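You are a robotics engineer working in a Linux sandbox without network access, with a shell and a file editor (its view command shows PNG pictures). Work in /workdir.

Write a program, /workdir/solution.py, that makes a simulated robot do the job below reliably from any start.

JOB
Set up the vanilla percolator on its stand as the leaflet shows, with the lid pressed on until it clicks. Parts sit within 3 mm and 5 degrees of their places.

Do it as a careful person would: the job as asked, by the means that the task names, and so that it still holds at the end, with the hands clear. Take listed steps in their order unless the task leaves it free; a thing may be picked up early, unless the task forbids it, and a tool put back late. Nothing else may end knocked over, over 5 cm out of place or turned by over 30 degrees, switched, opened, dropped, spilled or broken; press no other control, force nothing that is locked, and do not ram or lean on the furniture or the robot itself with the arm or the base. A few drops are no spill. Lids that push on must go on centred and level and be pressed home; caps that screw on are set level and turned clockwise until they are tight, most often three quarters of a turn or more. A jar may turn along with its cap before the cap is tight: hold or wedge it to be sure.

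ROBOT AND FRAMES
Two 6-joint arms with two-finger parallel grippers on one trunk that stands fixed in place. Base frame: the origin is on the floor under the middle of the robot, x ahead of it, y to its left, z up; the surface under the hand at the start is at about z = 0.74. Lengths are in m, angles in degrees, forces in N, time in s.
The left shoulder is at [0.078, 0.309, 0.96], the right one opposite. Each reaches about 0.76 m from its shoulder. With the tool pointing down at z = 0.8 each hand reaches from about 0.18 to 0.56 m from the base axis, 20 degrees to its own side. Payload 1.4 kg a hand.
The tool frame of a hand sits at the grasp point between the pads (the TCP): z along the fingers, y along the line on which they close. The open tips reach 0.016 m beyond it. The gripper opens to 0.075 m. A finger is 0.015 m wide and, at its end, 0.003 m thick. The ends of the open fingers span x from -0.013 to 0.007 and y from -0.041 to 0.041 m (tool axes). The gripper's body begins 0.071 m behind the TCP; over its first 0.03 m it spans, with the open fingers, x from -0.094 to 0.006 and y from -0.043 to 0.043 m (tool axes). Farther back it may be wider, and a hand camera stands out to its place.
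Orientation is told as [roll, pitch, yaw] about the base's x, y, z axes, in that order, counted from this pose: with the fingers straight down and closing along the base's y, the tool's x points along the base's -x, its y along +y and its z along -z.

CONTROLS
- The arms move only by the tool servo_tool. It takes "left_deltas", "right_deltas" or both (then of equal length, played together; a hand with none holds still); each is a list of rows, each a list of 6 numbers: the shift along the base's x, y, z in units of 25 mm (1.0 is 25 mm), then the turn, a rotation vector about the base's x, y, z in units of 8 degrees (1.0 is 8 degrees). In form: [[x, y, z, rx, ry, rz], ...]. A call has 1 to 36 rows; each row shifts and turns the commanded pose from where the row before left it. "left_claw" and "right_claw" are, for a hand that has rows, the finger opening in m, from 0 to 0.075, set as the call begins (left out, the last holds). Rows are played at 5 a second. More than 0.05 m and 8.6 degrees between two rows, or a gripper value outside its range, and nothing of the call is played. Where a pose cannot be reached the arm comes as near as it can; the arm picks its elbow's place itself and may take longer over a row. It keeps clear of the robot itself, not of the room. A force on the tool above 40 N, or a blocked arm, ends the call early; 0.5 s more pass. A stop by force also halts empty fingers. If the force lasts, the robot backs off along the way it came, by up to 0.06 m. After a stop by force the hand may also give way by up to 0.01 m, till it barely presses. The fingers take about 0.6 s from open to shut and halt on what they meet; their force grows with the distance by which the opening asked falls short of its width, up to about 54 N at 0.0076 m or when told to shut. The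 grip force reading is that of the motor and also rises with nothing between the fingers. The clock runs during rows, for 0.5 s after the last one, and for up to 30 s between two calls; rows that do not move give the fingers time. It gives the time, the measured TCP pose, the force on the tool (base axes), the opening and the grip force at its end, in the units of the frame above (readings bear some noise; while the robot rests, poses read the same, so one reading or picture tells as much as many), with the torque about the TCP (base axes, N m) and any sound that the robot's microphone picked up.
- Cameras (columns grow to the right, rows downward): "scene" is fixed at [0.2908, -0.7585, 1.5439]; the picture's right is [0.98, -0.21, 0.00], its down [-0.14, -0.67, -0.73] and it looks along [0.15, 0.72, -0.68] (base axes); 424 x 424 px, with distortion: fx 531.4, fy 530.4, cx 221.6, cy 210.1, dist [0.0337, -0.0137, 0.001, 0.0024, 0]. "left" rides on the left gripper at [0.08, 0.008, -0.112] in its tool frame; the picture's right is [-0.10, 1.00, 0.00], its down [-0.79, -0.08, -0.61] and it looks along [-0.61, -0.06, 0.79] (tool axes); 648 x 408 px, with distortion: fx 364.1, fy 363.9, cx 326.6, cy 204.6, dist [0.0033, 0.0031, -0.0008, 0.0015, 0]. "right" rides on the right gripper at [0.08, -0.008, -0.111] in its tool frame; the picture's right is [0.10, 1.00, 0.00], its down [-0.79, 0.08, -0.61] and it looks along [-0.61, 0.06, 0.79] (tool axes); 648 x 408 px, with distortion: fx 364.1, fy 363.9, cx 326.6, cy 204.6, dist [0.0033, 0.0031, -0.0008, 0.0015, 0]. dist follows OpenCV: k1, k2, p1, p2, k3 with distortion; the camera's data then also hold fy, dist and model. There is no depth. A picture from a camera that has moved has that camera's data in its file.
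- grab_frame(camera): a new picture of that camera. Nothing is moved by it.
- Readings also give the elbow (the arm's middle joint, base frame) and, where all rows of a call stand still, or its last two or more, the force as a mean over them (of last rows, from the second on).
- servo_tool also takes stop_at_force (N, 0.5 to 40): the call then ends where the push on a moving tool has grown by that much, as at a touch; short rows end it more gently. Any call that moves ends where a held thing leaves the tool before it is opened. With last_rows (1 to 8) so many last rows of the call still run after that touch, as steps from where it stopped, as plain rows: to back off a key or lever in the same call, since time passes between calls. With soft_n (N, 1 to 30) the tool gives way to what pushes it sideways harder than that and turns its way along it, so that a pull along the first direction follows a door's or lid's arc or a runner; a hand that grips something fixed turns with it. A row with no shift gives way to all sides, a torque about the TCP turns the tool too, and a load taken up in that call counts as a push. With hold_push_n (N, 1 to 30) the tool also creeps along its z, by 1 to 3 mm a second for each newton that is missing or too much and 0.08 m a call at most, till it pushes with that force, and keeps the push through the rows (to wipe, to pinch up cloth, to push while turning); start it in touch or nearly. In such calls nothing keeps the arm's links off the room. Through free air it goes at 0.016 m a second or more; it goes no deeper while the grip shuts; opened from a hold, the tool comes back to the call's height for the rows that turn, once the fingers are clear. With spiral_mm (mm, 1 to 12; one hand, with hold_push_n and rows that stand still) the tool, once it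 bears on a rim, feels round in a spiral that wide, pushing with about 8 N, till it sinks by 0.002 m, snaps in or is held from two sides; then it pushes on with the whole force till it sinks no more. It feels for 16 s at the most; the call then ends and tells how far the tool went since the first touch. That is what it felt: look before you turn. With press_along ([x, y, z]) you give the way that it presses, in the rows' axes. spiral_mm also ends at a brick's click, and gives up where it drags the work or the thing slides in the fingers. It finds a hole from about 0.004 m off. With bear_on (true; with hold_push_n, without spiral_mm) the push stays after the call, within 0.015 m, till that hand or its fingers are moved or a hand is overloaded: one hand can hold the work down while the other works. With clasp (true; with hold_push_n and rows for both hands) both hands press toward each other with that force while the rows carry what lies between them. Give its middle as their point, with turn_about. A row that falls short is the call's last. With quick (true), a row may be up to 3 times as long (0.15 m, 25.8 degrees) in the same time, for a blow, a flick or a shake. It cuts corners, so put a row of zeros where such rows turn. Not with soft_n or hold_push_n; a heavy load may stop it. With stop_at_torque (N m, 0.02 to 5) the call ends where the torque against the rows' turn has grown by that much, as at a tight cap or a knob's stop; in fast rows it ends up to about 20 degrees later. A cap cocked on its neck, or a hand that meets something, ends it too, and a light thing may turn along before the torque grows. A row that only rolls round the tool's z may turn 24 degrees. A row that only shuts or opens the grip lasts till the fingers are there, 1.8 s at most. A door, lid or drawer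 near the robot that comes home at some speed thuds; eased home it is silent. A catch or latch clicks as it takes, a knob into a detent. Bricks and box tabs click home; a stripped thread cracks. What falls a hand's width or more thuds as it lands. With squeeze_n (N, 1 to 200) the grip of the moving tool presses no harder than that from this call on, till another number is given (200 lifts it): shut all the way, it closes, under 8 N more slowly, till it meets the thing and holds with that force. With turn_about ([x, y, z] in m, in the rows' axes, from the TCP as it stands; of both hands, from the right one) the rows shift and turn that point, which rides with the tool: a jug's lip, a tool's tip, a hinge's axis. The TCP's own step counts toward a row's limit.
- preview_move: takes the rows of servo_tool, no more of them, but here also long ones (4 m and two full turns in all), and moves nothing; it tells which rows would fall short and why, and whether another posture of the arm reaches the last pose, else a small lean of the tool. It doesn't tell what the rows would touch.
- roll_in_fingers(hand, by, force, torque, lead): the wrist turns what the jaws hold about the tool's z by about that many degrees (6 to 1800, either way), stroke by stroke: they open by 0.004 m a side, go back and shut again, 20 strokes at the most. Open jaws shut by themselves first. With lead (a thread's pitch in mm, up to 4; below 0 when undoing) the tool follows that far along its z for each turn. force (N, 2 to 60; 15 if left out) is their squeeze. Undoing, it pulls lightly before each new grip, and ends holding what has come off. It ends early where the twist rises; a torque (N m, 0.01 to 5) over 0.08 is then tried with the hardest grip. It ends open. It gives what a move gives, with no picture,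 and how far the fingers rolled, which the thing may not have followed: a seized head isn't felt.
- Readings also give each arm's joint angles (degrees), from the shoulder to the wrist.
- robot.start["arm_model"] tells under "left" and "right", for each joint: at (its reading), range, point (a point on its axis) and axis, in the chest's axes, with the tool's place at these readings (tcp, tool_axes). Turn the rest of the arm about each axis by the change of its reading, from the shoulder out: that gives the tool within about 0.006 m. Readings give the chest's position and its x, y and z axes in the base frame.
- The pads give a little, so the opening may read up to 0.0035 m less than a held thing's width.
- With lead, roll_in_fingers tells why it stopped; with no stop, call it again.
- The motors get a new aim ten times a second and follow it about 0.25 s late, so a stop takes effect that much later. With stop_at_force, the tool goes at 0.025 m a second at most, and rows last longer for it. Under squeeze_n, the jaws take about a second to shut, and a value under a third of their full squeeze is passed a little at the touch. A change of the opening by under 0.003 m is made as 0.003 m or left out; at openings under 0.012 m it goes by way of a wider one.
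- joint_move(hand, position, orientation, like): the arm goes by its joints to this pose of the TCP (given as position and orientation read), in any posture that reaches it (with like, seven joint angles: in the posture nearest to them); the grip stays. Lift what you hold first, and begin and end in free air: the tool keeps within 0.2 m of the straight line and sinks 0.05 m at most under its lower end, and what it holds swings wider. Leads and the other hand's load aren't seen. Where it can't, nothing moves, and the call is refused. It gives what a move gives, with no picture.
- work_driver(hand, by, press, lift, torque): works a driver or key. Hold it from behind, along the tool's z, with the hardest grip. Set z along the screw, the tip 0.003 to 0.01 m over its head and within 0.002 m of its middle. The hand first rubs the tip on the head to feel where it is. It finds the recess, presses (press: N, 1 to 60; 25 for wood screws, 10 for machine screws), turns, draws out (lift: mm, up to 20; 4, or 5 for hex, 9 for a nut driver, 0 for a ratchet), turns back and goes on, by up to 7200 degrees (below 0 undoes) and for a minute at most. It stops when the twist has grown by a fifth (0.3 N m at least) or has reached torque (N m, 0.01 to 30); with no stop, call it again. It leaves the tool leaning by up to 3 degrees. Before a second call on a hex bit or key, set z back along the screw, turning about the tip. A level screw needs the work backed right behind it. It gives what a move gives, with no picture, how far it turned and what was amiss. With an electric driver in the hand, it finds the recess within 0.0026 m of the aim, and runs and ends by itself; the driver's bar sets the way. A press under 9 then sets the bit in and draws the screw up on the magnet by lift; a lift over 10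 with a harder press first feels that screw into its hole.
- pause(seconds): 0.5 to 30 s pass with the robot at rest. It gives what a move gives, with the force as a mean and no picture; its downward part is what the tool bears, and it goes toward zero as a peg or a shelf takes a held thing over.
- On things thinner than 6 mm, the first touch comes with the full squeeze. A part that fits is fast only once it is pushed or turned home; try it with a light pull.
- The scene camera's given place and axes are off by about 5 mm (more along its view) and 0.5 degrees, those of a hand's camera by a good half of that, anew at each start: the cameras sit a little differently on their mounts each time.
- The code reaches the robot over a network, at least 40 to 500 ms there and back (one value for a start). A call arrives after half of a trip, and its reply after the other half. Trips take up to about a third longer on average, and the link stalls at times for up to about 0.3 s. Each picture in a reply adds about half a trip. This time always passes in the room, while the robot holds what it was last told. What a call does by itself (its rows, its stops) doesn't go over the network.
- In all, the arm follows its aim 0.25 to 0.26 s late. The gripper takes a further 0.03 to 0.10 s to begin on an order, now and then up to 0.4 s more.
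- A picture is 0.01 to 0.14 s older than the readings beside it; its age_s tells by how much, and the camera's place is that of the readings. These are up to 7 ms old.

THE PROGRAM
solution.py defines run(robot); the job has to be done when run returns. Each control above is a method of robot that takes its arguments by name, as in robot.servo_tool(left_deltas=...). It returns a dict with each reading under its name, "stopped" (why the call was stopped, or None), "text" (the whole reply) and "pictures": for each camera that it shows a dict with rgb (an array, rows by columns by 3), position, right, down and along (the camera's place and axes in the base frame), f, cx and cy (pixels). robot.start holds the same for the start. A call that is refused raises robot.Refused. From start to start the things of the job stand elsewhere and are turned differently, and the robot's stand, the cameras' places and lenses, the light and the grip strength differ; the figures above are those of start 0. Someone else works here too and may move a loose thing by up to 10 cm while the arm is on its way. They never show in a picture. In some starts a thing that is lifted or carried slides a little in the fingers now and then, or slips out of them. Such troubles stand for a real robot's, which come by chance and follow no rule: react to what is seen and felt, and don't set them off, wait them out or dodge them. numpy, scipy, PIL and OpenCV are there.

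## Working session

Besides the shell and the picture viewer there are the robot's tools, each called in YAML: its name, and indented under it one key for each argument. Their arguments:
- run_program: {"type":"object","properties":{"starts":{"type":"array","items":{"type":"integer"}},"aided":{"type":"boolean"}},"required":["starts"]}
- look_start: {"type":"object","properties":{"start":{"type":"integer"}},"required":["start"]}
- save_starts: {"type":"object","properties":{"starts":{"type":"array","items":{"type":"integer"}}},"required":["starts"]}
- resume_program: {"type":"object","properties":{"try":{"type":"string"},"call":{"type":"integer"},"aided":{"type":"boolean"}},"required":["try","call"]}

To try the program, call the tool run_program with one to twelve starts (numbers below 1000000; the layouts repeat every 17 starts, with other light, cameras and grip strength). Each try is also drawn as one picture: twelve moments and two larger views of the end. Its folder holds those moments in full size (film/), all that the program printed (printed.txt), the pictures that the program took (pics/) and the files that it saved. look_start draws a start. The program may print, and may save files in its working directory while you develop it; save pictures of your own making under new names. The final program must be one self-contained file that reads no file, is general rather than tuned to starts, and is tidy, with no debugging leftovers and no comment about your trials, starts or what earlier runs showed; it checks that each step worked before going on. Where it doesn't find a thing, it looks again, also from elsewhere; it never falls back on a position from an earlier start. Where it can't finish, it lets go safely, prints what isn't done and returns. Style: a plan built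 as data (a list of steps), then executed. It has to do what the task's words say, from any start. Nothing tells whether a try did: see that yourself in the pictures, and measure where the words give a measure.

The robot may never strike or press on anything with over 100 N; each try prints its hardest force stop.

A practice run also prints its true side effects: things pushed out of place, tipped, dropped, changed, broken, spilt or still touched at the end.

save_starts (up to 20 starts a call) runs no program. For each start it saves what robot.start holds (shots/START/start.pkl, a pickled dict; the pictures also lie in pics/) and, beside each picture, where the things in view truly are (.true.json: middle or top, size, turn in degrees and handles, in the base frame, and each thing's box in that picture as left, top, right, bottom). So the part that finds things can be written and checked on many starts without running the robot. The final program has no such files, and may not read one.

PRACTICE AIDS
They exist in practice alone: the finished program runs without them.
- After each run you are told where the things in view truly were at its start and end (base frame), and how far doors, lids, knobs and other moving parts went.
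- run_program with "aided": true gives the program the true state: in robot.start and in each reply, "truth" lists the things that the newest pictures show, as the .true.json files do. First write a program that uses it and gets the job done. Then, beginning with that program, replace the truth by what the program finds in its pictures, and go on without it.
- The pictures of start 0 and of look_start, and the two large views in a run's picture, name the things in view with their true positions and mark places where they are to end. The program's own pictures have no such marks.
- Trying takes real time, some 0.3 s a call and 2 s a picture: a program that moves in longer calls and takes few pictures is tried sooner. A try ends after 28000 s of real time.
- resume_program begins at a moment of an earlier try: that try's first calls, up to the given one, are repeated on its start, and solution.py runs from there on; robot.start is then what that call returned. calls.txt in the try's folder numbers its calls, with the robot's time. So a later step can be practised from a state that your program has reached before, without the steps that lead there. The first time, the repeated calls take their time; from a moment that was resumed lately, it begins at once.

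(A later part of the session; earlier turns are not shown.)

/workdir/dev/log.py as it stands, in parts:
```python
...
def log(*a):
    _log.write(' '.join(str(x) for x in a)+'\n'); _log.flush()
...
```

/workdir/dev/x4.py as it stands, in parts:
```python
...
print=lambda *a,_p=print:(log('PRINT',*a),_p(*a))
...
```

View /tmp/fit.png

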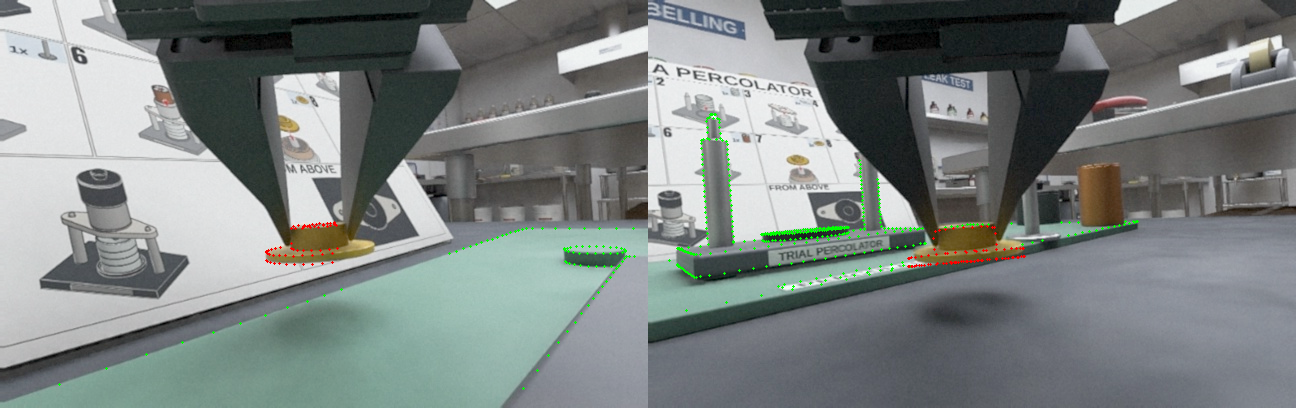

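```bash
cd /workdir/dev; cat > errs.py <<'E'
import re,sys,glob,numpy as np,collections
rows=collections.defaultdict(list); bad=[]
for d in [p for a in sys.argv[1:] for p in sorted(glob.glob(f'/workdir/runs/{a}*'))]:
    for l in open(d+'/log.txt'):
        m=re.match(r'\s+#(\d+) (\w+) (\w+) q([\d.]+) m\[(.*?)\]/\[(.*?)\] \[(.*?)\] tilt ([\d.]+) moved \[(.*?)\] ([\d.]+)deg ERR \[(.*?)\] truetilt (\S+)',l)
        if not m: continue
        e=np.array(m[11].split(),float); dt=float(m[8])-float(m[12]) if m[12]!='None' else 0; nv=len(m[5].split())
        rows[m[2],m[3]].append((np.hypot(*e[:2]),abs(e[2]),abs(dt),float(m[4])))
        if np.linalg.norm(e)>3 or abs(dt)>4: bad.append('%s #%s %s %s q%s m%s/%s mv[%s] %sdeg ERR %s tilt %s/%s'%(d[-11:],m[1],m[2],m[3],m[4],m[5],m[6],m[9],m[10],e,m[8],m[12]))
for k in sorted(rows):
    a=np.array(rows[k]); print(k,len(a),'xy %.1f/%.1f z %.1f/%.1f tilt %.1f/%.1f q %.2f/%.2f'%(*[v for j in range(3) for v in (np.median(a[:,j]),np.percentile(a[:,j],95))],np.median(a[:,3]),np.percentile(a[:,3],5)))
print('\n'.join(' '.join(b.split()) for b in bad))
E
python3 errs.py 020; cat ../src/e_vision.py | sed -n 95,241p
```

```text
('recall', 'sieve') 4 xy 287.5/358.8 z 161.9/196.7 tilt 91.1/93.0 q 0.40/0.30
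('sight_load', 'basket') 53 xy 0.9/1.8 z 0.3/0.9 tilt 0.4/1.0 q 0.71/0.66
('sight_load', 'beaker') 24 xy 1.0/2.1 z 0.5/1.5 tilt 0.9/1.8 q 0.55/0.49
('sight_load', 'body') 30 xy 0.5/1.7 z 0.3/1.9 tilt 0.8/2.4 q 0.66/0.53
('sight_load', 'disc') 28 xy 0.7/2.2 z 0.3/0.7 tilt 0.5/1.2 q 0.71/0.57
('sight_load', 'lid') 24 xy 0.8/1.1 z 0.6/1.0 tilt 0.8/1.4 q 0.69/0.60
('sight_load', 'plate') 26 xy 0.5/3.0 z 0.5/0.8 tilt 0.3/0.6 q 0.81/0.68
('sight_load', 'sieve') 25 xy 0.8/1.7 z 0.5/1.0 tilt 0.3/0.8 q 0.72/0.59
('sight_rest', 'basket') 50 xy 0.8/2.5 z 0.3/1.3 tilt 0.7/2.2 q 0.76/0.66
('sight_rest', 'beaker') 32 xy 0.6/1.2 z 0.3/0.7 tilt 0.9/1.5 q 0.62/0.53
('sight_rest', 'body') 48 xy 0.5/1.6 z 0.3/1.0 tilt 1.0/2.4 q 0.68/0.51
('sight_rest', 'disc') 39 xy 0.6/1.3 z 0.2/0.7 tilt 0.5/0.8 q 0.78/0.70
('sight_rest', 'lid') 40 xy 0.6/1.1 z 0.4/1.0 tilt 0.8/1.3 q 0.77/0.68
('sight_rest', 'plate') 44 xy 0.5/1.8 z 0.3/0.6 tilt 0.3/1.3 q 0.85/0.81
('sight_rest', 'sieve') 35 xy 0.4/0.9 z 0.3/0.7 tilt 0.3/0.8 q 0.73/0.53
('views', 'body') 48 xy 0.6/1.3 z 0.4/0.9 tilt 0.6/2.5 q 0.69/0.63
('views', 'plate') 24 xy 0.5/0.7 z 0.2/0.3 tilt 0.6/0.9 q 0.80/0.75
('views', 'sieve') 68 xy 0.7/2.9 z 0.2/7.5 tilt 0.7/4.1 q 0.55/0.17
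020_start70 #214 views sieve q0.45 m 0 16/ 1 25 mv[-4.1 3.5 -2.9] 3.0deg ERR [-2. 1.4 -2.8] tilt 3.0/0
020_start70 #240 views sieve q0.52 m 7 21/12 31 mv[-4.9 1.1 -2.0] 2.6deg ERR [-3.2 0.8 -2.2] tilt 4.2/0
020_start70 #260 views sieve q0.54 m19 26/35 37 mv[ 3.3 -2.6 -3.7] 3.0deg ERR [ 0.4 -0.8 -5.9] tilt 3.6/0
020_start70 #268 views sieve q0.48 m19 15/34 26 mv[ 2.8 -2.0 -1.5] 2.6deg ERR [ 0.5 -1.1 -7.5] tilt 4.8/0
020_start70 #279 views sieve q0.32 m5 2/8 3 mv[ 0.0 -0.0 -0.1] 0.0deg ERR [ 0.5 -3.1 -7.5] tilt 4.8/0
020_start70 #294 views sieve q0.57 m12 19/16 29 mv[-1.8 -1.0 -1.8] 1.2deg ERR [ 1.1 -1.9 -9.2] tilt 4.1/0
020_start70 #300 views sieve q0.41 m 8 12/21 20 mv[-0.1 0.7 -0.1] 0.8deg ERR [ -2.1 -0.7 -10.2] tilt 3.5/2
020_start70 #313 views sieve q0.47 m7 7/10 9 mv[-0.1 0.2 -0.1] 0.1deg ERR [-1. -2.8 -9.4] tilt 4.0/0
020_start72 #98 sight_rest body q0.42 m85/192 mv[ 0.5 -0.3 2.0] 2.9deg ERR [ 0.2 -0.5 0.3] tilt 90.5/86
020_start72 #102 sight_load body q0.52 m98/179 mv[1.8 1.3 1.8] 2.7deg ERR [ 1.9 -2.7 2.9] tilt 90.2/86
020_start73 #40 sight_load disc q0.56 m57/91 mv[-4.2 5.1 -0.2] 9.0deg ERR [-5.5 5.1 -3. ] tilt 8.7/1
020_start77 #117 sight_load plate q0.73 m123 93/145 140 mv[ 1.1 -0.6 0.3] 0.5deg ERR [ 1.1 -2.9 0.1] tilt 0.5/1
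020_start81 #141 recall sieve q0.40 m25 33/73 62 mv[-6.1 2.9 7.2] 11.5deg ERR [ 119. -182.1 195.6] tilt 12.9/102
020_start81 #141 recall sieve q0.39 m14 0/26 0 mv[-0.3 11.0 -6.4] 10.6deg ERR [ 223.4 -275.8 127.7] tilt 10.4/102
020_start81 #145 recall sieve q0.44 m32/62 mv[-7.3 -1.9 8.3] 10.4deg ERR [ 115.5 -187.4 196.9] tilt 11.4/102
020_start81 #145 recall sieve q0.28 m12/33 mv[-1.2 -9.6 -6.1] 8.6deg ERR [ 221.2 -283.4 128.2] tilt 8.7/102
020_start81 #161 sight_load sieve q0.56 m27/38 mv[-9.8 1.9 -9.2] 3.3deg ERR [-4.5 3.9 -6.5] tilt 99.3/103
020_start82 #72 sight_load plate q0.65 m103/150 mv[ 2.8 -2.3 -0.2] 0.4deg ERR [-0.7 3.8 0.5] tilt 0.8/1
020_start82 #190 sight_rest basket q0.83 m94/104 mv[ 0.6 -0.8 1.0] 0.7deg ERR [ 0.6 -3.1 0.6] tilt 91.0/90
    def variety(self):
        """How much the edges round each second pixel run in all directions, as those of a part do."""
        if "variety" not in self.cached:
            layers = [cv2.blur(layer.astype(np.float32), (35, 35)) for layer in self.edge_layers()]
            self.cached["variety"] = np.sort(layers, 0)[:2 * DIRECTIONS // 3].mean(0)
        return self.cached["variety"]

    def edge_maps(self, reach):
        """Per direction, how well the edges within reach of each second pixel fit that direction."""
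        if reach not in self.cached:
            disc = cv2.getStructuringElement(cv2.MORPH_ELLIPSE, (1 + 2 * (reach // 3),) * 2)
            maps = np.array([cv2.GaussianBlur(cv2.dilate(layer, disc), (0, 0), reach / 4)
                             for layer in self.edge_layers()], np.float32) / 255
            area = self.open_area()[::2, ::2]
            self.cached[reach] = (100 * (maps - 0.7 * maps.mean(0) - 0.1) * area).astype(np.int8)
        return self.cached[reach]

    def evidence(self, poses, points, directions, reach):
        """For each pose in the camera's axes, how well the edge points lie on edges of the picture."""
        maps, poses = self.edge_maps(reach), poses.astype(np.float32)
        turned = np.swapaxes(poses[:, :3, :3], 1, 2)
        x, y, z = np.moveaxis(points.astype(np.float32) @ turned + poses[:, None, :3, 3], -1, 0)
        dx, dy, dz = np.moveaxis(directions.astype(np.float32) @ turned, -1, 0)
        z = np.maximum(z, np.float32(MM))
        x, y = x / z, y / z
        way = np.rint(np.arctan2(x * dz - dx, dy - y * dz) * (DIRECTIONS / math.pi)).astype(np.int32) % DIRECTIONS
        column, row = (np.clip(value * float(focal / 2) + float(centre / 2 + 0.25), 0, count - 1).astype(np.int32)
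                       for value, focal, centre, count in zip((x, y), self.focal, self.centre, maps.shape[:0:-1]))
        return maps[way, row, column].mean(1) / 100

    def in_sight(self, shape, pose, camera, points):
        """Which points of a shape are in the picture and not behind something else."""
        shown = self.shows(apply(inverse(camera) @ pose, points))
        for solid, place in self.blockers:
            if solid is not shape and shown.any():
                back = inverse(place)
                shown[shown] = ~solid.hides(apply(back @ pose, points[shown]), point_at(back, origin(camera)))
        return shown

    def outline(self, shape, pose, camera):
        """The edge points of a shape that this view shows from the given camera pose, and their number in all."""
        points, directions = shape.edges(point_at(inverse(pose), origin(camera)))
        shown = self.in_sight(shape, pose, camera, points)
        return points[shown], directions[shown], len(points)

    def nearest_edges(self, pixels, normals, width):
        """For each pixel, the offset of the likeliest edge along its normal, and how clear that edge is."""
        reach = int(2.5 * width + 3)
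        offsets = np.arange(-reach, reach + 0.1, 0.5)
        profile = 0
        for side in (-1.5, 0, 1.5):
            track = (pixels + side * normals[:, ::-1] * [-1, 1])[:, None] + offsets[:, None] * normals[:, None]
            profile = profile + cv2.remap(self.smooth(), track.astype(np.float32), None, cv2.INTER_CUBIC,
                                          borderMode=cv2.BORDER_REPLICATE) / 3
        slope = length(profile[:, 2:] - profile[:, :-2]) / (profile.mean((1, 2))[:, None] + DARK)
        before, here, after, offsets = slope[:, :-2], slope[:, 1:-1], slope[:, 2:], offsets[2:-2]
        peak = (here > before) & (here >= after)
        best = np.arange(len(pixels)), (peak * here / (here + 2 * FAINT)
                                        * np.exp(-0.5 * (offsets / width) ** 2)).argmax(1)
        before, here, after = before[best], here[best], after[best]
        offset = offsets[best[1]] + peak[best] * 0.25 * (before - after) / np.minimum(before - 2 * here + after, -1e-9)
        return offset, peak[best] * here ** 2 / (here ** 2 + FAINT ** 2)


@dataclass
class Fit:
    """A shape's pose as the views show it."""
    pose: np.ndarray
    doubt: np.ndarray
    cameras: list
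    knowledge: list  # per view, what its edges alone tell about the camera's pose
    matched: np.ndarray  # per view, the edge points that were found in the picture
    shown: np.ndarray  # per view, the edge points that ought to be there
    cover: np.ndarray  # per view, the share of the shape's edges that is in sight
    surprise: float  # the squared distance from the expected pose, in standard deviations
    views: list

    @property
    def quality(self):
        return self.matched.sum() / (self.shown.sum() + 10)


def align(shapes, expected, doubt, views, widths, start=None):
    """Moves a shape, and the cameras within their own doubt, till its edges lie on those in the views."""
    shapes = shapes if isinstance(shapes, list) else [shapes] * len(views)
    pose, cameras = start or (expected, [view.pose for view in views])
    priors = [np.linalg.inv(cov + spread(1e-3, 1e-4)) for cov in [doubt] + [view.doubt for view in views]]
    count, last_width = len(views), None
    prior = np.zeros((6 * count + 6,) * 2)
    for index, block in enumerate(priors):
        prior[6 * index:6 * index + 6, 6 * index:6 * index + 6] = block
    for width in widths:
        if width != last_width:
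            outlines = [view.outline(shape, pose, camera) for shape, view, camera in zip(shapes, views, cameras)]
        last_width, rows, offsets, weights, owners = width, [np.zeros((0, len(prior)))], [[]], [[]], [[]]
        for index, (view, camera, (points, directions, _)) in enumerate(zip(views, cameras, outlines)):
            if len(points) == 0:
                continue
            seen = inverse(camera) @ pose
            places = apply(seen, points)
            pixels = view.project(places)
            normals = unit(view.project(apply(seen, points + 0.1 * MM * directions)) - pixels)[:, ::-1] * [1, -1]
            offset, weight = view.nearest_edges(pixels, normals, width)
            pull = np.c_[normals, -dot(normals, places[:, :2]) / places[:, 2]] * view.focal[0] / places[:, 2:]
            own = pull @ seen[:3, :3]
            row = np.zeros((len(points), len(prior)))
            row[:, :6] = np.c_[own, np.cross(points, own)]
            row[:, 6 * index + 6:6 * index + 12] = -np.c_[pull, np.cross(places, pull)]
            rows.append(row), offsets.append(offset), weights.append(weight), owners.append([index] * len(points))
        rows, offsets, weights, owners = (np.concatenate(items) for items in (rows, offsets, weights, owners))
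        strayed = np.concatenate([twist_between(expected, pose)]
                                 + [twist_between(view.pose, camera) for view, camera in zip(views, cameras)])
        step = np.zeros(len(prior))
        for _ in range(4):
            trust = weights / (1 + ((offsets - rows @ step) / (0.8 * width)) ** 2) ** 2 / max(width, 1) ** 2
            known = rows.T @ (rows * trust[:, None])
            step = np.linalg.solve(known + prior, rows.T @ (trust * offsets) - prior @ strayed)
        pose = nudged(pose, step[:6])
        cameras = [nudged(camera, step[6 * index + 6:6 * index + 12]) for index, camera in enumerate(cameras)]
    hits = weights * np.exp(-0.5 * ((offsets - rows @ step) / 0.9) ** 2)
    return Fit(pose, np.linalg.inv(known + prior)[:6, :6], cameras,
               [known[6 * index + 6:6 * index + 12, 6 * index + 6:6 * index + 12] for index in range(count)],
               np.array([hits[owners == index].sum() for index in range(count)]),
               np.array([len(points) for points, _, _ in outlines]),
               np.array([len(points) / max(total, 1) for points, _, total in outlines]),
               float((strayed + step) @ prior @ (strayed + step)), views)


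def likely_twists(doubt, judge, reaches, count, keep, seed=0):
    """The few twists within a covariance that a judge likes best, found from coarse to fine."""
    random = np.random.default_rng(seed)
    values, vectors = np.linalg.eigh(doubt)
    root = vectors * np.sqrt(np.maximum(values, 0))
    trials, jitter = random.normal(size=(2 * count, 6)), 0.5
    trials[0] = 0
    for reach in reaches:
        merit = judge(trials @ root.T, reach) - 0.002 * dot(trials, trials)
        ranked = trials[np.argsort(-merit)]
        best = ranked[:count // 25]
        blend = random.choice(best, count) - random.choice(best, count)
        bred = random.choice(best, count) + jitter * (0.6 * blend + 0.25 * random.normal(size=(count, 6)))
        trials, jitter = np.vstack([best, bred]), 0.8 * jitter
    chosen = [ranked[0]]
    for trial in ranked[1:count // 10]:
        if len(chosen) < keep and length(trial - np.array(chosen)).min() > 1:
            chosen.append(trial)
    return np.array(chosen) @ root.T
```

```bash
cd /workdir; awk '/===== slide the basket/{f=1} f' runs/020_start70/log.txt | sed 's/truetilt/tt/; s/ \+/ /g; s/\[ /[/g; s/moved/mv/' | cut -c1-150 | head -135
```

```text
===== slide the basket over the stem
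-- check_ends
#162 t296 l travel n21 [-211.0 314.6 210.6] lag [-1.0 -1.8 -1.4] F [1.2, 0.3, -0.3] w25.0 
#163 t300 r travel n15 [-214.1 -286.1 129.0] lag [2.2 0.6 2.1] F [0.3, 1.1, 0.4] w74.9 
move basket left a68 cost 5.4
-- take
#165 t304 r travel n8 [-210.1 -342.8 210.2] lag [1.0 0.6 -1.8] F [-0.4, 0.4, -1.1] w74.9 
#166 t311 l travel n29 [-149.2 -168.0 126.4] lag [0.2 -0.3 1.4] F [-1.6, 2.4, -0.1] w74.9 
 #167 sight_rest basket q0.71 m[82]/[106] [-137.7 -294.0 13.5] tilt 89.5 mv [-1.6 0.1 2.1] 0.6deg ERR [-0.7 -0.0 0.8] tt 90
TROUBLE the left hand has no free way
PRINT Trying to slide the basket over the stem: the left hand has no free way.
===== slide the basket over the stem
-- check_ends
#168 t321 l travel n31 [-208.8 314.3 209.9] lag [1.0 -2.3 -2.1] F [0.1, -1.1, 0.1] w74.9 
#169 t323 r travel n8 [-230.5 -286.6 121.4] lag [1.9 1.1 0.1] F [1.2, -0.1, 0.4] w74.9 
move basket left a68 cost 5.9
-- take
#171 t328 r travel n8 [-210.9 -343.7 210.1] lag [0.2 -0.3 -1.9] F [-0.9, 0.5, -0.2] w74.9 
#172 t335 l travel n30 [-150.3 -167.3 125.5] lag [-0.8 0.2 -0.1] F [-1.2, 0.8, 0.9] w74.9 
 #173 sight_rest basket q0.71 m[82]/[106] [-137.5 -294.1 13.7] tilt 89.4 mv [-1.3 -0.1 1.6] 0.7deg ERR [-0.5 -0.0 1.0] tt 90
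TROUBLE the left hand has no free way
PRINT Trying to slide the basket over the stem: the left hand has no free way.
===== slide the basket over the stem
-- check_ends
#174 t344 l travel n29 [-210.9 314.2 210.0] lag [-1.0 -2.4 -2.0] F [1.3, -0.3, 0.1] w74.9 
#175 t347 r travel n8 [-231.0 -287.4 122.1] lag [1.3 0.2 0.6] F [1.1, -1.1, 0.3] w74.9 
move basket right a68 cost 5.5
-- take
#177 t351 r travel n6 [-213.1 -276.4 128.4] lag [0.1 0.4 0.1] F [2.7, 0.8, 0.7] w74.9 
 #178 sight_rest basket q0.71 m[106]/[140] [-136.2 -294.5 11.0] tilt 87.4 mv [0.5 -0.5 -0.7] 0.4deg ERR [0.9 -0.6 -0.6] tt 90
#179 t353 r travel n7 [-198.2 -289.0 67.5] lag [0.8 2.2 0.6] F [1.5, 0.5, 0.7] w64.6 
 #180 sight_rest basket q0.71 m[107]/[139] [-136.5 -294.1 12.2] tilt 87.4 mv [-0.3 0.4 1.2] 0.1deg ERR [0.6 -0.3 0.6] tt 90
#181 t356 r take n7 [-195.8 -288.8 37.9] lag [1.8 2.7 1.3] F [0.3, -0.2, 0.0] w64.6 
#182 t357 r settle n3 [-197.7 -290.7 36.4] lag [1.2 2.9 1.2] F [0.5, 0.0, 0.4] w64.6 
 #183 sight_rest basket q0.69 m[103]/[139] [-136.6 -294.0 12.9] tilt 88.0 mv [-0.1 0.3 0.8] 0.6deg ERR [0.5 -0.2 1.0] tt 90
#184 t358 r take n3 [-196.5 -291.0 22.2] lag [1.8 2.8 0.4] F [0.4, 0.2, 0.8] w64.6 
#185 t361 r grip n4 [-196.5 -291.8 21.7] lag [1.8 2.0 -0.2] F [-0.3, -0.1, 1.4] w43.5 
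#186 t363 r take n10 basket [-141.7 -294.7 44.3] tilt 86.8 lag [-3.5 1.3 -3.9] F [-1.2, -1.1, -1.1] w43.5 
 #187 sight_load basket q0.69 m[97]/[130] [-142.0 -294.5 44.9] tilt 87.7 mv [-0.2 0.2 0.6] 0.9deg ERR [0.1 -0.0 1.1] tt 89
#189 t376 r travel n57 basket [2.1 -2.5 199.4] tilt 1.5 lag [0.7 -0.8 -4.5] F [-1.6, 0.0, -0.8] w43.5 
#190 t378 r settle n3 basket [2.5 0.0 197.0] tilt 0.5 lag [2.6 -0.1 -7.1] F [1.5, -0.2, -0.3] w43.5 
#191 t382 l travel n19 [-125.2 37.5 330.0] lag [-0.6 -1.1 -1.9] F [-2.6, 2.2, -2.5] w74.9 
 #193 views sieve q0.66 m[22 27]/[30 35] [0.8 -0.6 100.0] tilt 0.2 mv [-0.2 -0.2 -0.1] 0.2deg ERR [-0.1 -0.4 0.1] tt 0
 #193 sight_load basket q0.76 m[109 94]/[130 127] [2.5 -0.1 196.1] tilt 1.6 mv [-0.3 -0.3 -1.2] 1.4deg ERR [-0.2 -0.2 0.0] tt 2
#194 t384 r hover n3 basket [2.1 0.5 190.5] tilt 0.4 lag [2.1 0.5 -4.4] F [0.4, 0.0, -0.4] w43.2 
#195 t386 r hover n3 basket [1.5 0.3 185.4] tilt 0.5 lag [1.5 0.5 -4.5] F [1.2, 0.1, 0.1] w43.2 
 #197 views sieve q0.56 m[16 14]/[22 20] [0.8 -0.3 100.0] tilt 0.1 mv [0.0 0.3 0.0] 0.2deg ERR [-0.1 -0.3 0.1] tt 0
 #197 sight_load basket q0.76 m[108 95]/[130 128] [1.2 1.0 185.3] tilt 0.5 mv [-0.3 0.7 -0.2] 0.1deg ERR [-0.6 -0.7 0.2] tt 1
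#198 t387 r settle n3 basket [0.6 0.5 184.9] tilt 0.2 lag [1.1 1.6 -5.1] F [7.2, 1.5, -1.3] w43.2 
#199 t389 r settle n3 basket [1.2 -0.3 181.7] tilt 0.4 lag [1.8 1.3 -8.4] F [8.6, 0.3, -0.8] w43.2 
#200 t390 r settle n3 basket [-0.1 -0.5 182.3] tilt 0.7 lag [1.3 1.0 -12.2] F [4.8, 1.0, -1.6] w43.2 
#201 t391 r settle n3 basket [0.1 0.7 187.2] tilt 0.2 lag [0.9 1.9 -11.2] F [1.4, 0.0, -0.2] w43.2 
#202 t392 r sink n3 basket [1.5 1.1 186.9] tilt 0.7 lag [1.4 2.0 -3.0] F [2.3, 0.0, -0.5] w43.2 
#203 t394 r sink n3 basket [-0.5 -0.6 183.1] tilt 0.2 lag [0.6 2.3 -6.0] F [3.0, -0.3, -1.0] w43.2 
#204 t395 r sink n3 basket [-0.0 -0.1 182.8] tilt 0.4 lag [-0.6 2.0 -5.4] F [-1.5, -0.5, -0.4] w43.2 
#205 t396 r sink n3 basket [2.4 -1.0 183.3] tilt 0.5 lag [0.1 2.6 -4.2] F [-10.1, 0.6, -0.8] w43.2 
#206 t397 r sink n3 basket [2.8 0.7 182.1] tilt 0.7 lag [1.4 1.0 -4.6] F [1.2, -1.0, -0.2] w43.2 
#207 t399 r sink n3 basket [-3.4 -1.2 176.9] tilt 0.2 lag [1.1 2.1 -8.9] F [3.7, -0.5, -0.4] w43.2 
#208 t400 r sink n4 basket [0.0 -0.9 172.0] tilt 0.5 lag [0.1 1.5 -4.8] F [-2.4, -0.2, -0.1] w43.2 
#209 t401 r sink n3 basket [1.9 -0.1 171.8] tilt 0.6 lag [0.7 1.4 -4.2] F [-1.9, 0.1, -0.6] w43.2 
#210 t402 r sink n3 basket [0.5 1.1 169.6] tilt 0.5 lag [1.1 2.4 -5.6] F [3.5, 0.3, -1.0] w43.2 
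#211 t404 r hover n3 basket [1.5 -0.1 164.4] tilt 0.7 lag [1.3 2.2 -1.7] F [0.0, -0.6, -0.8] w43.2 
#212 t405 r settle n3 basket [1.0 -0.5 159.1] tilt 0.4 lag [1.1 1.8 -2.7] F [0.2, -0.4, -0.5] w43.2 
 #214 views sieve q0.45 m[0 16]/[1 25] [-3.3 3.2 97.2] tilt 3.0 mv [-4.1 3.5 -2.9] 3.0deg ERR [-2.0 1.4 -2.8] tt 0
 #214 sight_load basket q0.80 m[110 106]/[130 129] [0.6 0.2 159.8] tilt 0.5 mv [-0.2 0.6 0.6] 0.3deg ERR [0.4 0.2 -0.2] tt 0
#215 t407 r sink n4 basket [1.2 -0.2 151.4] tilt 0.3 lag [1.3 2.4 -1.8] F [1.0, 0.2, 0.1] w43.2 
#216 t409 r sink n5 basket [0.6 -1.1 137.0] tilt 0.5 lag [0.8 1.4 -2.0] F [-6.5, 0.1, 0.7] w43.2 
#217 t410 r sink n5 basket [0.5 0.1 123.0] tilt 0.4 lag [0.9 2.2 -2.1] F [-0.3, -0.1, -0.4] w43.2 
#218 t412 r sink n5 basket [1.9 0.3 114.1] tilt 0.6 lag [2.2 2.3 3.0] F [-0.7, -0.2, 1.6] w43.2 
#219 t413 r sink n3 basket [1.3 0.6 114.2] tilt 1.5 lag [3.1 2.3 3.7] F [3.3, -0.8, 1.0] w43.2 
#220 t415 r sink n3 basket [1.0 0.8 114.0] tilt 1.8 lag [3.9 3.0 4.3] F [3.2, 0.2, 1.6] w43.2 
#221 t416 r sink n3 basket [1.0 -1.7 113.3] tilt 2.0 lag [3.9 3.1 4.4] F [0.5, 1.2, 0.6] w43.2 
#222 t417 r sink n3 basket [0.4 -0.0 112.9] tilt 1.7 lag [3.6 0.6 4.8] F [0.9, 0.0, 0.9] w43.2 
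#223 t418 r sink n3 basket [-1.4 0.5 113.3] tilt 2.3 lag [4.2 2.4 5.9] F [7.7, 0.1, 0.9] w43.2 
#224 t420 r sink n3 basket [0.3 -1.2 112.7] tilt 1.5 lag [0.5 2.7 6.2] F [-3.4, -0.2, 1.5] w43.2 
#225 t425 r back_out n25 basket [-2.1 -4.2 191.4] tilt 0.9 lag [1.2 1.6 -12.8] F [-1.3, -0.4, -2.1] w43.2 
 #227 views sieve q0.58 m[15 16]/[22 22] [-2.3 -1.3 99.8] tilt 1.8 mv [-3.2 -1.0 -0.2] 1.8deg ERR [0.7 -0.0 -0.1] tt 0
 #227 sight_load basket q0.77 m[107 97]/[129 127] [-2.9 -4.0 190.6] tilt 1.0 mv [-0.5 0.1 -0.9] 0.2deg ERR [0.2 -0.5 -0.5] tt 1
#228 t427 r hover n3 basket [-4.1 -5.8 184.1] tilt 0.4 lag [-0.3 0.8 -9.0] F [-5.1, 0.1, -1.2] w43.2 
#229 t428 r settle n3 basket [-0.2 -3.7 192.0] tilt 0.2 lag [0.3 0.2 -7.8] F [-3.2, 0.2, -1.6] w43.2 
#230 t430 r hover n3 basket [0.1 -3.2 189.9] tilt 0.4 lag [0.4 0.7 -4.9] F [-0.1, -0.2, -0.9] w43.2 
#231 t431 r settle n3 basket [-0.3 -3.6 186.7] tilt 0.3 lag [0.1 -0.3 -4.0] F [0.9, -0.4, -0.1] w43.2 
 #233 views sieve q0.54 m[10 14]/[16 19] [-2.2 -1.6 99.8] tilt 1.7 mv [0.1 -0.3 -0.0] 0.2deg ERR [0.8 -0.2 -0.1] tt 0
 #233 sight_load basket q0.77 m[109 97]/[130 128] [0.3 -4.3 187.2] tilt 0.4 mv [0.6 -0.7 0.5] 0.0deg ERR [0.1 -0.4 0.1] tt 0
#234 t433 r settle n3 basket [-0.4 -3.1 184.4] tilt 0.2 lag [0.2 -0.9 -4.8] F [-3.0, 0.1, -1.6] w43.2 
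#235 t434 r sink n3 basket [0.4 -1.9 177.7] tilt 0.3 lag [0.8 0.1 -3.0] F [2.2, -1.2, -0.8] w43.2 
#236 t436 r sink n4 basket [0.3 -2.0 166.6] tilt 0.1 lag [1.4 0.5 -4.3] F [0.9, -0.1, 0.0] w43.2 
#237 t437 r hover n3 basket [-0.0 -1.8 161.5] tilt 0.2 lag [1.5 0.8 -2.2] F [5.3, -0.4, -0.5] w43.2 
#238 t438 r settle n3 basket [-0.5 -3.2 157.6] tilt 0.2 lag [1.7 -0.1 -4.4] F [1.7, -0.2, 0.1] w43.2 
 #240 views sieve q0.52 m[7 21]/[12 31] [-7.1 -0.5 97.8] tilt 4.2 mv [-4.9 1.1 -2.0] 2.6deg ERR [-3.2 0.8 -2.2] tt 0
 #240 sight_load basket q0.78 m[108 101]/[130 128] [-0.7 -3.9 157.7] tilt 0.4 mv [-0.1 -0.7 0.1] 0.5deg ERR [-0.6 -0.7 -0.3] tt 0
#241 t440 r settle n3 basket [-3.5 -2.1 149.9] tilt 0.2 lag [2.6 -1.3 -9.9] F [7.4, 0.8, -0.9] w43.2 
#242 t441 r settle n3 basket [-3.9 -2.4 154.0] tilt 0.4 lag [1.9 -1.8 -13.6] F [-0.5, 0.7, -2.2] w43.2 
#243 t442 r settle n3 basket [-3.2 -1.0 157.8] tilt 0.4 lag [2.0 -0.9 -13.4] F [-0.7, -0.6, -1.2] w43.2 
#244 t444 r sink n3 basket [-3.9 -0.8 155.3] tilt 0.1 lag [1.6 -1.3 -7.4] F [-6.3, 0.5, -1.4] w43.2 
#245 t445 r sink n3 basket [-2.4 -1.0 156.1] tilt 0.0 lag [2.2 -0.9 -5.8] F [-3.6, 0.5, -0.5] w43.2 
#246 t446 r sink n3 basket [-3.7 -0.9 153.7] tilt 0.1 lag [2.5 -0.7 -7.4] F [1.8, -0.2, -0.2] w43.2 
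#247 t448 r sink n3 basket [-3.7 -2.7 151.8] tilt 0.2 lag [1.2 -0.7 -8.5] F [-2.3, 0.0, -0.7] w43.2 
#248 t449 r sink n5 basket [-2.2 -0.3 142.3] tilt 0.7 lag [2.5 -0.6 -3.7] F [0.8, 0.2, 0.0] w43.2 
#249 t450 r sink n3 basket [-4.3 -1.2 137.8] tilt 0.4 lag [2.6 -0.5 -7.4] F [1.7, -0.9, -0.2] w43.2 
#250 t452 r sink n6 basket [-2.6 -2.5 124.6] tilt 0.6 lag [3.8 -2.4 -5.0] F [-5.7, 0.5, 1.0] w43.2 
#251 t454 r sink n6 basket [-1.5 0.5 113.3] tilt 1.6 lag [4.4 -1.0 0.6] F [-0.7, -0.7, 0.3] w43.2 
#252 t455 r sink n3 basket [-1.8 0.8 113.5] tilt 2.3 lag [6.4 -0.1 1.5] F [2.5, -0.9, 1.0] w43.2 
#253 t457 r sink n3 basket [-3.2 1.1 114.4] tilt 3.1 lag [7.1 0.7 3.1] F [8.7, -0.3, -1.7] w43.2 
#254 t458 r sink n3 basket [-4.7 0.0 114.7] tilt 3.4 lag [5.5 2.5 4.1] F [8.6, 0.9, 0.1] w43.2 
#255 t459 r sink n3 basket [-4.0 -0.3 114.1] tilt 3.0 lag [4.2 0.6 4.4] F [-2.1, 0.8, -1.0] w43.2 
#256 t460 r sink n3 basket [-4.0 -1.3 114.1] tilt 3.2 lag [6.3 1.2 5.2] F [2.3, 1.4, 1.1] w43.2 
#257 t462 r sink n3 basket [-3.0 -1.9 113.4] tilt 2.6 lag [3.2 0.6 5.3] F [-8.2, -0.1, 2.4] w43.2 
#258 t467 r back_out n25 basket [-9.1 -4.5 189.3] tilt 1.7 lag [1.0 0.6 -16.5] F [-0.2, 0.0, -2.2] w43.2 
 #260 views sieve q0.54 m[19 26]/[35 37] [-3.8 -3.1 94.1] tilt 3.6 mv [3.3 -2.6 -3.7] 3.0deg ERR [0.4 -0.8 -5.9] tt 0
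 #260 sight_load basket q0.75 m[109 94]/[130 129] [-9.3 -3.2 189.3] tilt 2.1 mv [-0.2 1.3 0.1] 0.6deg ERR [-1.0 -0.1 -0.7] tt 2
#261 t469 r hover n4 basket [-5.5 -3.0 184.0] tilt 0.7 lag [0.2 -0.7 -7.1] F [-3.0, -0.4, -0.5] w43.2 
#262 t471 r settle n3 basket [0.9 -2.0 184.5] tilt 0.3 lag [1.6 -1.9 -6.5] F [-8.7, -0.3, -0.9] w43.2 
#263 t472 r settle n3 basket [0.2 0.2 185.0] tilt 0.3 lag [1.3 -1.2 -6.0] F [-3.0, 0.0, -0.2] w43.2 
#264 t473 r hover n3 basket [0.6 -0.1 182.6] tilt 0.2 lag [1.7 -1.0 -3.3] F [0.2, -0.1, -0.4] w43.2 
#265 t474 r settle n3 basket [-0.1 0.5 175.3] tilt 0.4 lag [1.4 -0.2 -8.0] F [0.6, 0.1, -0.9] w43.2 
#266 t476 r settle n3 basket [-0.2 0.5 179.9] tilt 0.1 lag [0.8 0.6 -8.0] F [-9.3, 0.2, -0.4] w43.2 
 #268 views sieve q0.48 m[19 15]/[34 26] [-1.0 -5.1 92.6] tilt 4.8 mv [2.8 -2.0 -1.5] 2.6deg ERR [0.5 -1.1 -7.5] tt 0
 #268 sight_load basket q0.78 m[109 100]/[130 130] [1.4 -0.7 180.9] tilt 0.1 mv [1.5 -1.1 1.0] 0.1deg ERR [-0.6 0.4 -0.2] tt 0
#269 t478 r settle n3 basket [3.9 0.7 180.4] tilt 0.3 lag [2.5 -2.0 -3.3] F [-8.9, 0.1, -0.5] w43.2 
#270 t479 r settle n3 basket [3.0 1.7 178.2] tilt 0.4 lag [2.7 -1.2 -3.4] F [1.0, -0.3, -0.2] w43.2 
#271 t480 r settle n3 basket [1.7 0.1 173.8] tilt 0.5 lag [2.7 -2.0 -7.8] F [-8.8, -0.2, -1.1] w43.2 
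#272 t481 r settle n3 basket [1.7 1.7 177.1] tilt 0.4 lag [2.7 -1.0 -8.9] F [-3.5, 0.7, -1.1] w43.2 
#273 t482 r sink n3 basket [1.1 1.3 171.6] tilt 0.1 lag [1.9 -1.2 -5.9] F [0.8, 1.0, 0.0] w43.2 
#274 t484 r sink n4 basket [1.6 0.7 161.9] tilt 0.1 lag [2.3 -0.8 -4.8] F [-0.6, 0.4, -0.5] w43.2 
#275 t485 r hover n3 basket [1.6 0.7 154.4] tilt 0.5 lag [2.3 0.0 -3.3] F [-1.2, -0.5, 1.1] w43.2 
#276 t486 r settle n3 basket [-0.2 0.4 149.0] tilt 0.1 lag [0.9 1.0 -6.7] F [0.4, -0.7, -0.5] w43.2 
#277 t488 r settle n3 basket [1.3 0.7 153.5] tilt 0.2 lag [1.4 2.2 -5.5] F [6.5, -1.1, -0.4] w43.2 
 #279 views sieve q0.32 m[5 2]/[8 3] [-1.0 -5.2 92.5] tilt 4.8 mv [0.0 -0.0 -0.1] 0.0deg ERR [0.5 -3.1 -7.5] tt 0
 #279 sight_load basket q0.81 m[108 95]/[130 111] [0.3 1.0 152.2] tilt 0.4 mv [-0.9 0.3 -1.4] 0.2deg ERR [-0.5 0.2 0.1] tt 1
#280 t490 r settle n3 basket [1.2 -0.6 149.6] tilt 0.2 lag [0.8 2.5 -9.4] F [0.7, 0.0, -1.4] w43.2 
#281 t491 r sink n3 basket [1.8 -1.5 146.7] tilt 0.2 lag [1.6 2.2 -3.8] F [-0.8, 0.0, -0.2] w43.2 
#282 t492 r sink n4 basket [1.1 -2.4 134.6] tilt 0.2 lag [1.6 1.5 -5.3] F [1.6, -0.2, 0.2] w43.2 
#283 t494 r sink n4 basket [1.2 -2.1 125.7] tilt 0.3 lag [2.3 1.9 -3.4] F [0.2, 0.5, -0.3] w43.2 
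#284 t496 r sink n5 basket [0.5 -2.4 113.2] tilt 0.3 lag [2.4 1.9 -3.5] F [0.0, -0.2, -1.3] w43.2 
```

```bash
cd /workdir; for d in runs/020_* runs/016_*; do echo $d $(grep -m1 "^move basket" $d/log.txt); awk '/===== slide the basket/{f=1} /===== put the spreader/{f=0} f' $d/log.txt | grep -B2 "grip n4 \[.* 1[5-9][0-9]\.[0-9]\]" | tail -3 | sed 's/ \+/ /g; s/\[ /[/g' | cut -c1-120 | head -2; done;  awk '/===== slide the basket/{f=1} f' runs/020_start70/log.txt | sed 's/truetilt/tt/; s/ \+/ /g; s/\[ /[/g; s/moved/mv/' | cut -c1-150 | sed -n '136,400p' | grep -v "sink\|settle\|hover" | head -60
```

```text
runs/020_start69 move basket right a38 cost 0.8
#254 t442 r sink n6 basket [1.0 0.8 124.1] tilt 0.1 lag [-3.4 -1.3 -1.6] F [1.7, 0.4, 0.7] w42.8 
#255 t443 r sink n5 basket [1.0 -0.6 108.0] tilt 0.3 lag [-3.1 -2.3 -2.8] F [0.4, 0.5, 0.2] w42.8 
runs/020_start70 move basket left a68 cost 5.4
#393 t685 r sink n3 basket [-1.1 -2.8 125.0] tilt 0.7 lag [3.6 2.9 -4.0] F [1.4, 1.3, 1.0] w43.8 
#394 t687 r sink n6 basket [-1.0 -2.7 111.0] tilt 1.0 lag [3.5 2.5 -1.8] F [0.7, 0.4, -0.3] w43.8 
runs/020_start71 move basket right a38 cost 0.8
#233 t398 r sink n3 basket [-2.2 -0.2 126.1] tilt 1.4 lag [1.6 -1.8 1.4] F [-1.8, -0.6, -0.4] w42.7 
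#234 t399 r sink n6 basket [-0.5 -0.7 111.2] tilt 1.4 lag [2.3 -2.3 2.9] F [0.2, 0.6, -0.8] w42.7 
runs/020_start72 move basket None
#222 t393 r sink n5 basket [-0.2 0.7 122.7] tilt 0.2 lag [-0.2 0.9 -4.2] F [-0.3, -0.8, 1.4] w43.7 
#223 t395 r sink n5 basket [0.3 -0.3 109.2] tilt 0.2 lag [0.1 0.3 -3.5] F [-0.1, -0.4, -0.2] w43.7 
runs/020_start73
runs/020_start77 move basket right a38 cost 0.8
#236 t433 r sink n3 basket [0.3 -0.3 124.3] tilt 0.5 lag [-0.2 -2.3 -3.4] F [-0.4, 0.6, 0.1] w43.7 
#237 t435 r sink n6 basket [0.6 0.4 111.1] tilt 0.7 lag [-0.4 -1.6 -1.5] F [-0.6, 0.5, -0.8] w43.7 
runs/020_start78 move basket right a38 cost 1.0
#208 t394 r sink n6 basket [-0.0 0.6 124.5] tilt 0.5 lag [-2.9 -1.2 1.4] F [0.1, 0.3, -0.2] w43.8 
#209 t395 r sink n6 basket [0.2 -0.6 108.8] tilt 0.7 lag [-3.2 -1.9 0.7] F [0.2, 0.2, 0.3] w43.8 
runs/020_start81 move basket None
#246 t522 r sink n5 basket [-0.4 -0.6 122.0] tilt 0.1 lag [-1.6 0.7 -3.6] F [0.4, 0.4, 0.3] w42.5 
#247 t524 r sink n5 basket [-0.7 -0.2 108.6] tilt 0.1 lag [-2.1 0.8 -2.8] F [0.0, 0.4, 0.6] w42.5 
runs/020_start82 move basket None
#248 t577 r sink n5 basket [0.6 -0.5 122.8] tilt 0.1 lag [1.7 -0.7 -5.7] F [-0.4, 0.0, 1.3] w43.8 
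#249 t579 r sink n5 basket [0.1 -0.5 108.9] tilt 0.2 lag [1.3 -0.7 -5.5] F [1.0, -1.1, 0.1] w43.8 
runs/016_start52 move basket right a38 cost 0.8
#236 t419 r sink n6 basket [1.1 -0.3 125.0] tilt 0.6 lag [-2.3 1.4 -1.1] F [1.2, 0.2, 0.2] w42.6 
#237 t421 r sink n6 basket [0.2 -0.2 109.4] tilt 0.6 lag [-2.8 1.4 -1.1] F [0.2, 0.2, -1.2] w42.6 
runs/016_start53
runs/016_start54 move basket right a38 cost 0.8
#240 t470 r sink n4 basket [0.4 1.1 121.6] tilt 0.1 lag [-1.8 0.8 -0.0] F [0.4, -0.9, -0.4] w43.5 
#241 t472 r sink n4 basket [0.6 0.7 109.7] tilt 0.1 lag [-1.6 0.8 0.0] F [0.2, 0.4, -0.1] w43.5 
runs/016_start55 move basket None
runs/016_start56 move basket right a52 cost 0.9
#208 t400 r sink n6 basket [-0.8 0.5 124.4] tilt 0.2 lag [-1.0 -2.8 -0.8] F [0.1, 0.1, 1.0] w43.7 
#209 t402 r sink n6 basket [-0.4 1.2 110.3] tilt 0.2 lag [-1.2 -1.9 0.4] F [-0.3, -0.8, 1.6] w43.7 
runs/016_start58 move basket right a38 cost 0.8
#201 t361 r sink n5 basket [-0.8 1.0 123.0] tilt 0.5 lag [-2.5 -0.9 -3.1] F [0.0, 0.9, 0.2] w43.4 
#202 t363 r sink n5 basket [-0.6 1.3 111.6] tilt 0.7 lag [-2.6 -0.5 -1.4] F [-0.8, -0.1, -0.7] w43.4 
runs/016_start61 move basket right a38 cost 0.9
#242 t442 r sink n6 basket [1.7 -1.5 125.5] tilt 0.8 lag [-2.6 0.6 0.5] F [-0.1, 0.1, 0.1] w43.4 
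#243 t444 r sink n6 basket [1.1 -1.1 109.2] tilt 0.8 lag [-2.7 0.5 -0.1] F [0.5, 0.2, -0.5] w43.4 
runs/016_start64 move basket None
#221 t389 r sink n6 basket [0.8 -2.2 124.2] tilt 0.6 lag [-0.6 -3.0 -6.9] F [0.0, 0.6, 0.9] w42.6 
#222 t391 r sink n6 basket [0.3 -2.3 109.0] tilt 0.6 lag [-0.8 -4.1 -6.7] F [1.4, 1.7, -0.6] w42.6 
runs/016_start65
#292 t510 r back_out n25 basket [-2.1 -9.0 183.1] tilt 2.6 lag [2.8 1.8 -15.2] F [-7.4, 1.7, -1.5] w43.2 
 #294 views sieve q0.57 m[12 19]/[16 29] [-2.8 -6.1 90.8] tilt 4.1 mv [-1.8 -1.0 -1.8] 1.2deg ERR [1.1 -1.9 -9.2] tt 0
 #294 sight_load basket q0.76 m[107 97]/[129 129] [-2.9 -6.9 183.5] tilt 3.3 mv [-0.7 2.1 0.4] 0.8deg ERR [0.4 -0.6 -0.6] tt 3
 #300 views sieve q0.41 m[8 12]/[21 20] [-2.9 -5.4 90.7] tilt 3.5 mv [-0.1 0.7 -0.1] 0.8deg ERR [-2.1 -0.7 -10.2] tt 2
 #300 sight_load basket q0.77 m[106 99]/[130 128] [2.3 -4.6 175.0] tilt 0.4 mv [0.9 -2.0 0.3] 0.2deg ERR [-0.6 0.6 -0.0] tt 1
 #313 views sieve q0.47 m[7 7]/[10 9] [-2.9 -5.9 90.6] tilt 4.0 mv [-0.1 0.2 -0.1] 0.1deg ERR [-1.0 -2.8 -9.4] tt 0
 #313 sight_load basket q0.78 m[90 91]/[114 107] [-0.8 -1.2 148.1] tilt 0.5 mv [-0.5 1.0 -1.5] 0.2deg ERR [-0.1 -0.2 0.0] tt 0
#328 t557 r back_out n25 basket [-4.7 -7.5 185.9] tilt 3.8 lag [5.1 3.6 -12.4] F [10.0, -1.4, -1.6] w43.2 
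TROUBLE the basket does not go in
PRINT Trying to slide the basket over the stem: the basket does not go in.
===== slide the basket over the stem
-- set_down
#329 t562 l travel n19 [-211.2 315.2 208.8] lag [-1.3 -1.4 -3.2] F [0.9, -1.0, 0.9] w74.9 
#332 t584 r travel n99 basket [-59.7 -157.6 15.0] tilt 1.5 lag [1.3 1.1 -6.8] F [-0.8, -0.1, -0.3] w43.2 
 #334 sight_load basket q0.83 m[117]/[130] [-59.5 -160.3 16.6] tilt 0.9 mv [0.4 -1.0 1.5] 0.9deg ERR [0.3 0.2 0.5] tt 0
#343 t598 r back_out n5 basket [-63.3 -163.7 11.9] tilt 2.3 lag [3.1 1.9 -12.3] F [0.5, 1.4, -2.0] w43.2 
 #344 sight_load basket q0.83 m[116]/[130] [-63.5 -162.4 11.5] tilt 2.3 mv [-0.2 1.3 -0.4] 0.1deg ERR [-0.6 2.2 0.4] tt 2
#352 t608 r grip n4 [-65.1 -154.4 67.8] lag [4.4 2.0 -5.1] F [-0.2, -0.3, 0.2] w57.3 
#353 t611 r run n10 [-92.2 -123.8 88.9] lag [4.5 0.5 -4.5] F [-0.2, -4.6, 1.3] w57.3 
 #354 sight_rest basket q0.85 m[127]/[139] [-59.5 -157.8 -0.1] tilt 0.6 mv [-0.5 1.2 -0.1] 1.1deg ERR [-0.5 1.5 -0.1] tt 0
TROUBLE the basket needs a new grip
PRINT Trying to slide the basket over the stem: the basket needs a new grip.
===== slide the basket over the stem
move basket right a45 cost 2.1
-- take
#355 t633 r travel n34 [-100.6 -164.3 145.2] lag [5.9 1.4 -1.8] F [-0.5, 0.2, 0.7] w74.9 
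 #356 sight_rest basket q0.86 m[129]/[139] [-58.9 -158.9 -0.0] tilt 0.4 mv [0.6 -1.1 0.1] 0.7deg ERR [-0.1 0.0 -0.1] tt 0
#357 t636 r travel n11 [-92.5 -169.8 91.5] lag [2.8 2.0 -5.2] F [0.7, 0.8, 0.8] w65.0 
 #359 sight_rest basket q0.74 m[97]/[121] [-59.4 -158.8 -0.0] tilt 0.1 mv [-0.5 0.2 -0.0] 0.3deg ERR [-0.4 0.2 -0.1] tt 0
#360 t640 r take n7 [-75.6 -164.4 74.9] lag [1.0 1.4 -4.6] F [-0.7, -1.5, 1.1] w65.0 
 #361 sight_rest basket q0.72 m[100]/[128] [-59.5 -158.7 -0.1] tilt 0.5 mv [-0.5 0.1 -0.1] 0.8deg ERR [-0.2 0.4 -0.2] tt 0
#362 t641 r take n3 [-66.1 -160.6 65.2] lag [1.5 1.9 -4.9] F [-1.1, 0.0, 0.6] w65.0 
#363 t643 r grip n4 [-64.3 -160.5 65.9] lag [3.3 2.0 -4.2] F [-0.9, -0.4, 0.1] w43.8 
#364 t646 r take n10 basket [-63.6 -161.0 31.7] tilt 0.9 lag [-1.1 -0.3 -11.4] F [-0.4, -0.1, -2.1] w43.8 
 #365 sight_load basket q0.70 m[94]/[124] [-64.5 -161.0 31.2] tilt 2.0 mv [-0.9 0.0 -0.5] 1.1deg ERR [-0.6 -0.4 0.1] tt 1
#366 t653 r travel n28 basket [2.6 -4.9 188.1] tilt 0.8 lag [2.4 -2.8 -6.3] F [-2.9, -2.3, -1.7] w43.8 
#369 t659 l travel n16 [-155.6 88.4 229.1] lag [-1.1 -0.4 -2.7] F [1.3, 0.2, 0.3] w74.9 
 #371 views sieve q0.52 m[0 27]/[0 42] [-2.9 -5.4 99.1] tilt 3.0 mv [-0.0 0.5 8.4] 2.0deg ERR [1.1 -2.6 -0.9] tt 0
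 #371 sight_load basket q0.69 m[81 58]/[123 68] [1.8 -1.8 187.4] tilt 0.4 mv [2.4 -0.2 0.1] 0.9deg ERR [-0.3 -0.6 0.3] tt 1
 #376 views sieve q0.59 m[0 32]/[0 45] [-3.0 -5.3 99.2] tilt 3.0 mv [-0.1 0.1 0.2] 0.2deg ERR [1.1 -2.7 -0.7] tt 0
 #376 sight_load basket q0.73 m[90 57]/[124 67] [-0.2 -2.5 184.8] tilt 0.8 mv [-0.4 1.3 0.3] 0.6deg ERR [0.3 -0.6 0.7] tt 1
 #385 views sieve q0.43 m[0 11]/[0 16] [-3.0 -5.4 99.2] tilt 2.9 mv [0.0 -0.1 0.0] 0.1deg ERR [-1.0 -0.7 -1.7] tt 2
 #385 sight_load basket q0.71 m[92 51]/[124 67] [0.7 -5.4 159.4] tilt 1.1 mv [0.5 -0.3 0.1] 0.9deg ERR [0.4 -0.9 0.3] tt 1
#395 t688 r grip n4 [-5.9 -9.0 176.0] lag [3.4 1.9 -2.5] F [-1.1, 0.3, 0.1] w57.9 
#396 t691 r run n10 [-21.7 -35.9 208.4] lag [4.5 3.9 -5.8] F [4.0, 2.2, 0.7] w57.9 
 #398 views sieve q0.60 m[16 27]/[25 36] [-2.6 -5.7 100.1] tilt 2.9 mv [0.4 -0.4 0.9] 2.3deg ERR [-0.6 -1.9 0.1] tt 0
 #398 sight_rest basket q0.66 m[56 58]/[80 82] [0.1 -4.2 103.9] tilt 1.8 mv [1.1 -1.5 0.7] 1.8deg ERR [0.2 -2.6 -0.2] tt 0
===== put the spreader disc on the stem
move disc left a38 cost 1.5
-- take
#399 t697 r travel n21 [-207.6 -340.2 206.4] lag [3.0 3.1 -5.6] F [2.1, 0.4, 0.7] w57.9 
#400 t701 l travel n15 [41.6 132.1 135.3] lag [-2.1 -3.4 -1.0] F [-4.6, 1.2, 0.0] w74.9 
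 #401 sight_rest disc q0.81 m[92]/[103] [151.5 111.3 0.0] tilt 0.4 mv [0.3 0.2 -0.3] 0.3deg ERR [0.4 0.3 0.0] tt 0
#402 t703 l travel n8 [117.4 118.0 58.1] lag [-0.7 -0.4 2.4] F [-1.2, 0.2, 0.7] w39.7 
 #403 sight_rest disc q0.80 m[87]/[99] [151.4 112.2 0.1] tilt 0.5 mv [-0.1 0.9 0.1] 0.1deg ERR [0.4 1.2 0.2] tt 0
#404 t706 l take n7 [136.1 112.8 31.5] lag [-1.0 -1.8 0.3] F [-3.5, 1.1, 0.6] w39.7 
 #406 sight_rest disc q0.81 m[88]/[99] [151.8 112.5 -0.3] tilt 0.4 mv [0.4 1.0 -0.5] 0.1deg ERR [0.7 1.5 -0.3] tt 0
#407 t708 l take n3 [145.5 112.2 21.7] lag [-0.6 -2.2 1.6] F [-4.7, 0.5, 1.0] w39.7 
#409 t712 l grip n4 [145.7 112.8 20.0] lag [-0.3 -2.2 1.2] F [-1.5, 0.2, 0.1] w22.7 
#410 t714 l take n10 disc [148.8 113.2 28.1] tilt 0.5 lag [-3.0 -0.6 -8.4] F [-3.1, 1.0, -1.4] w22.7 
```

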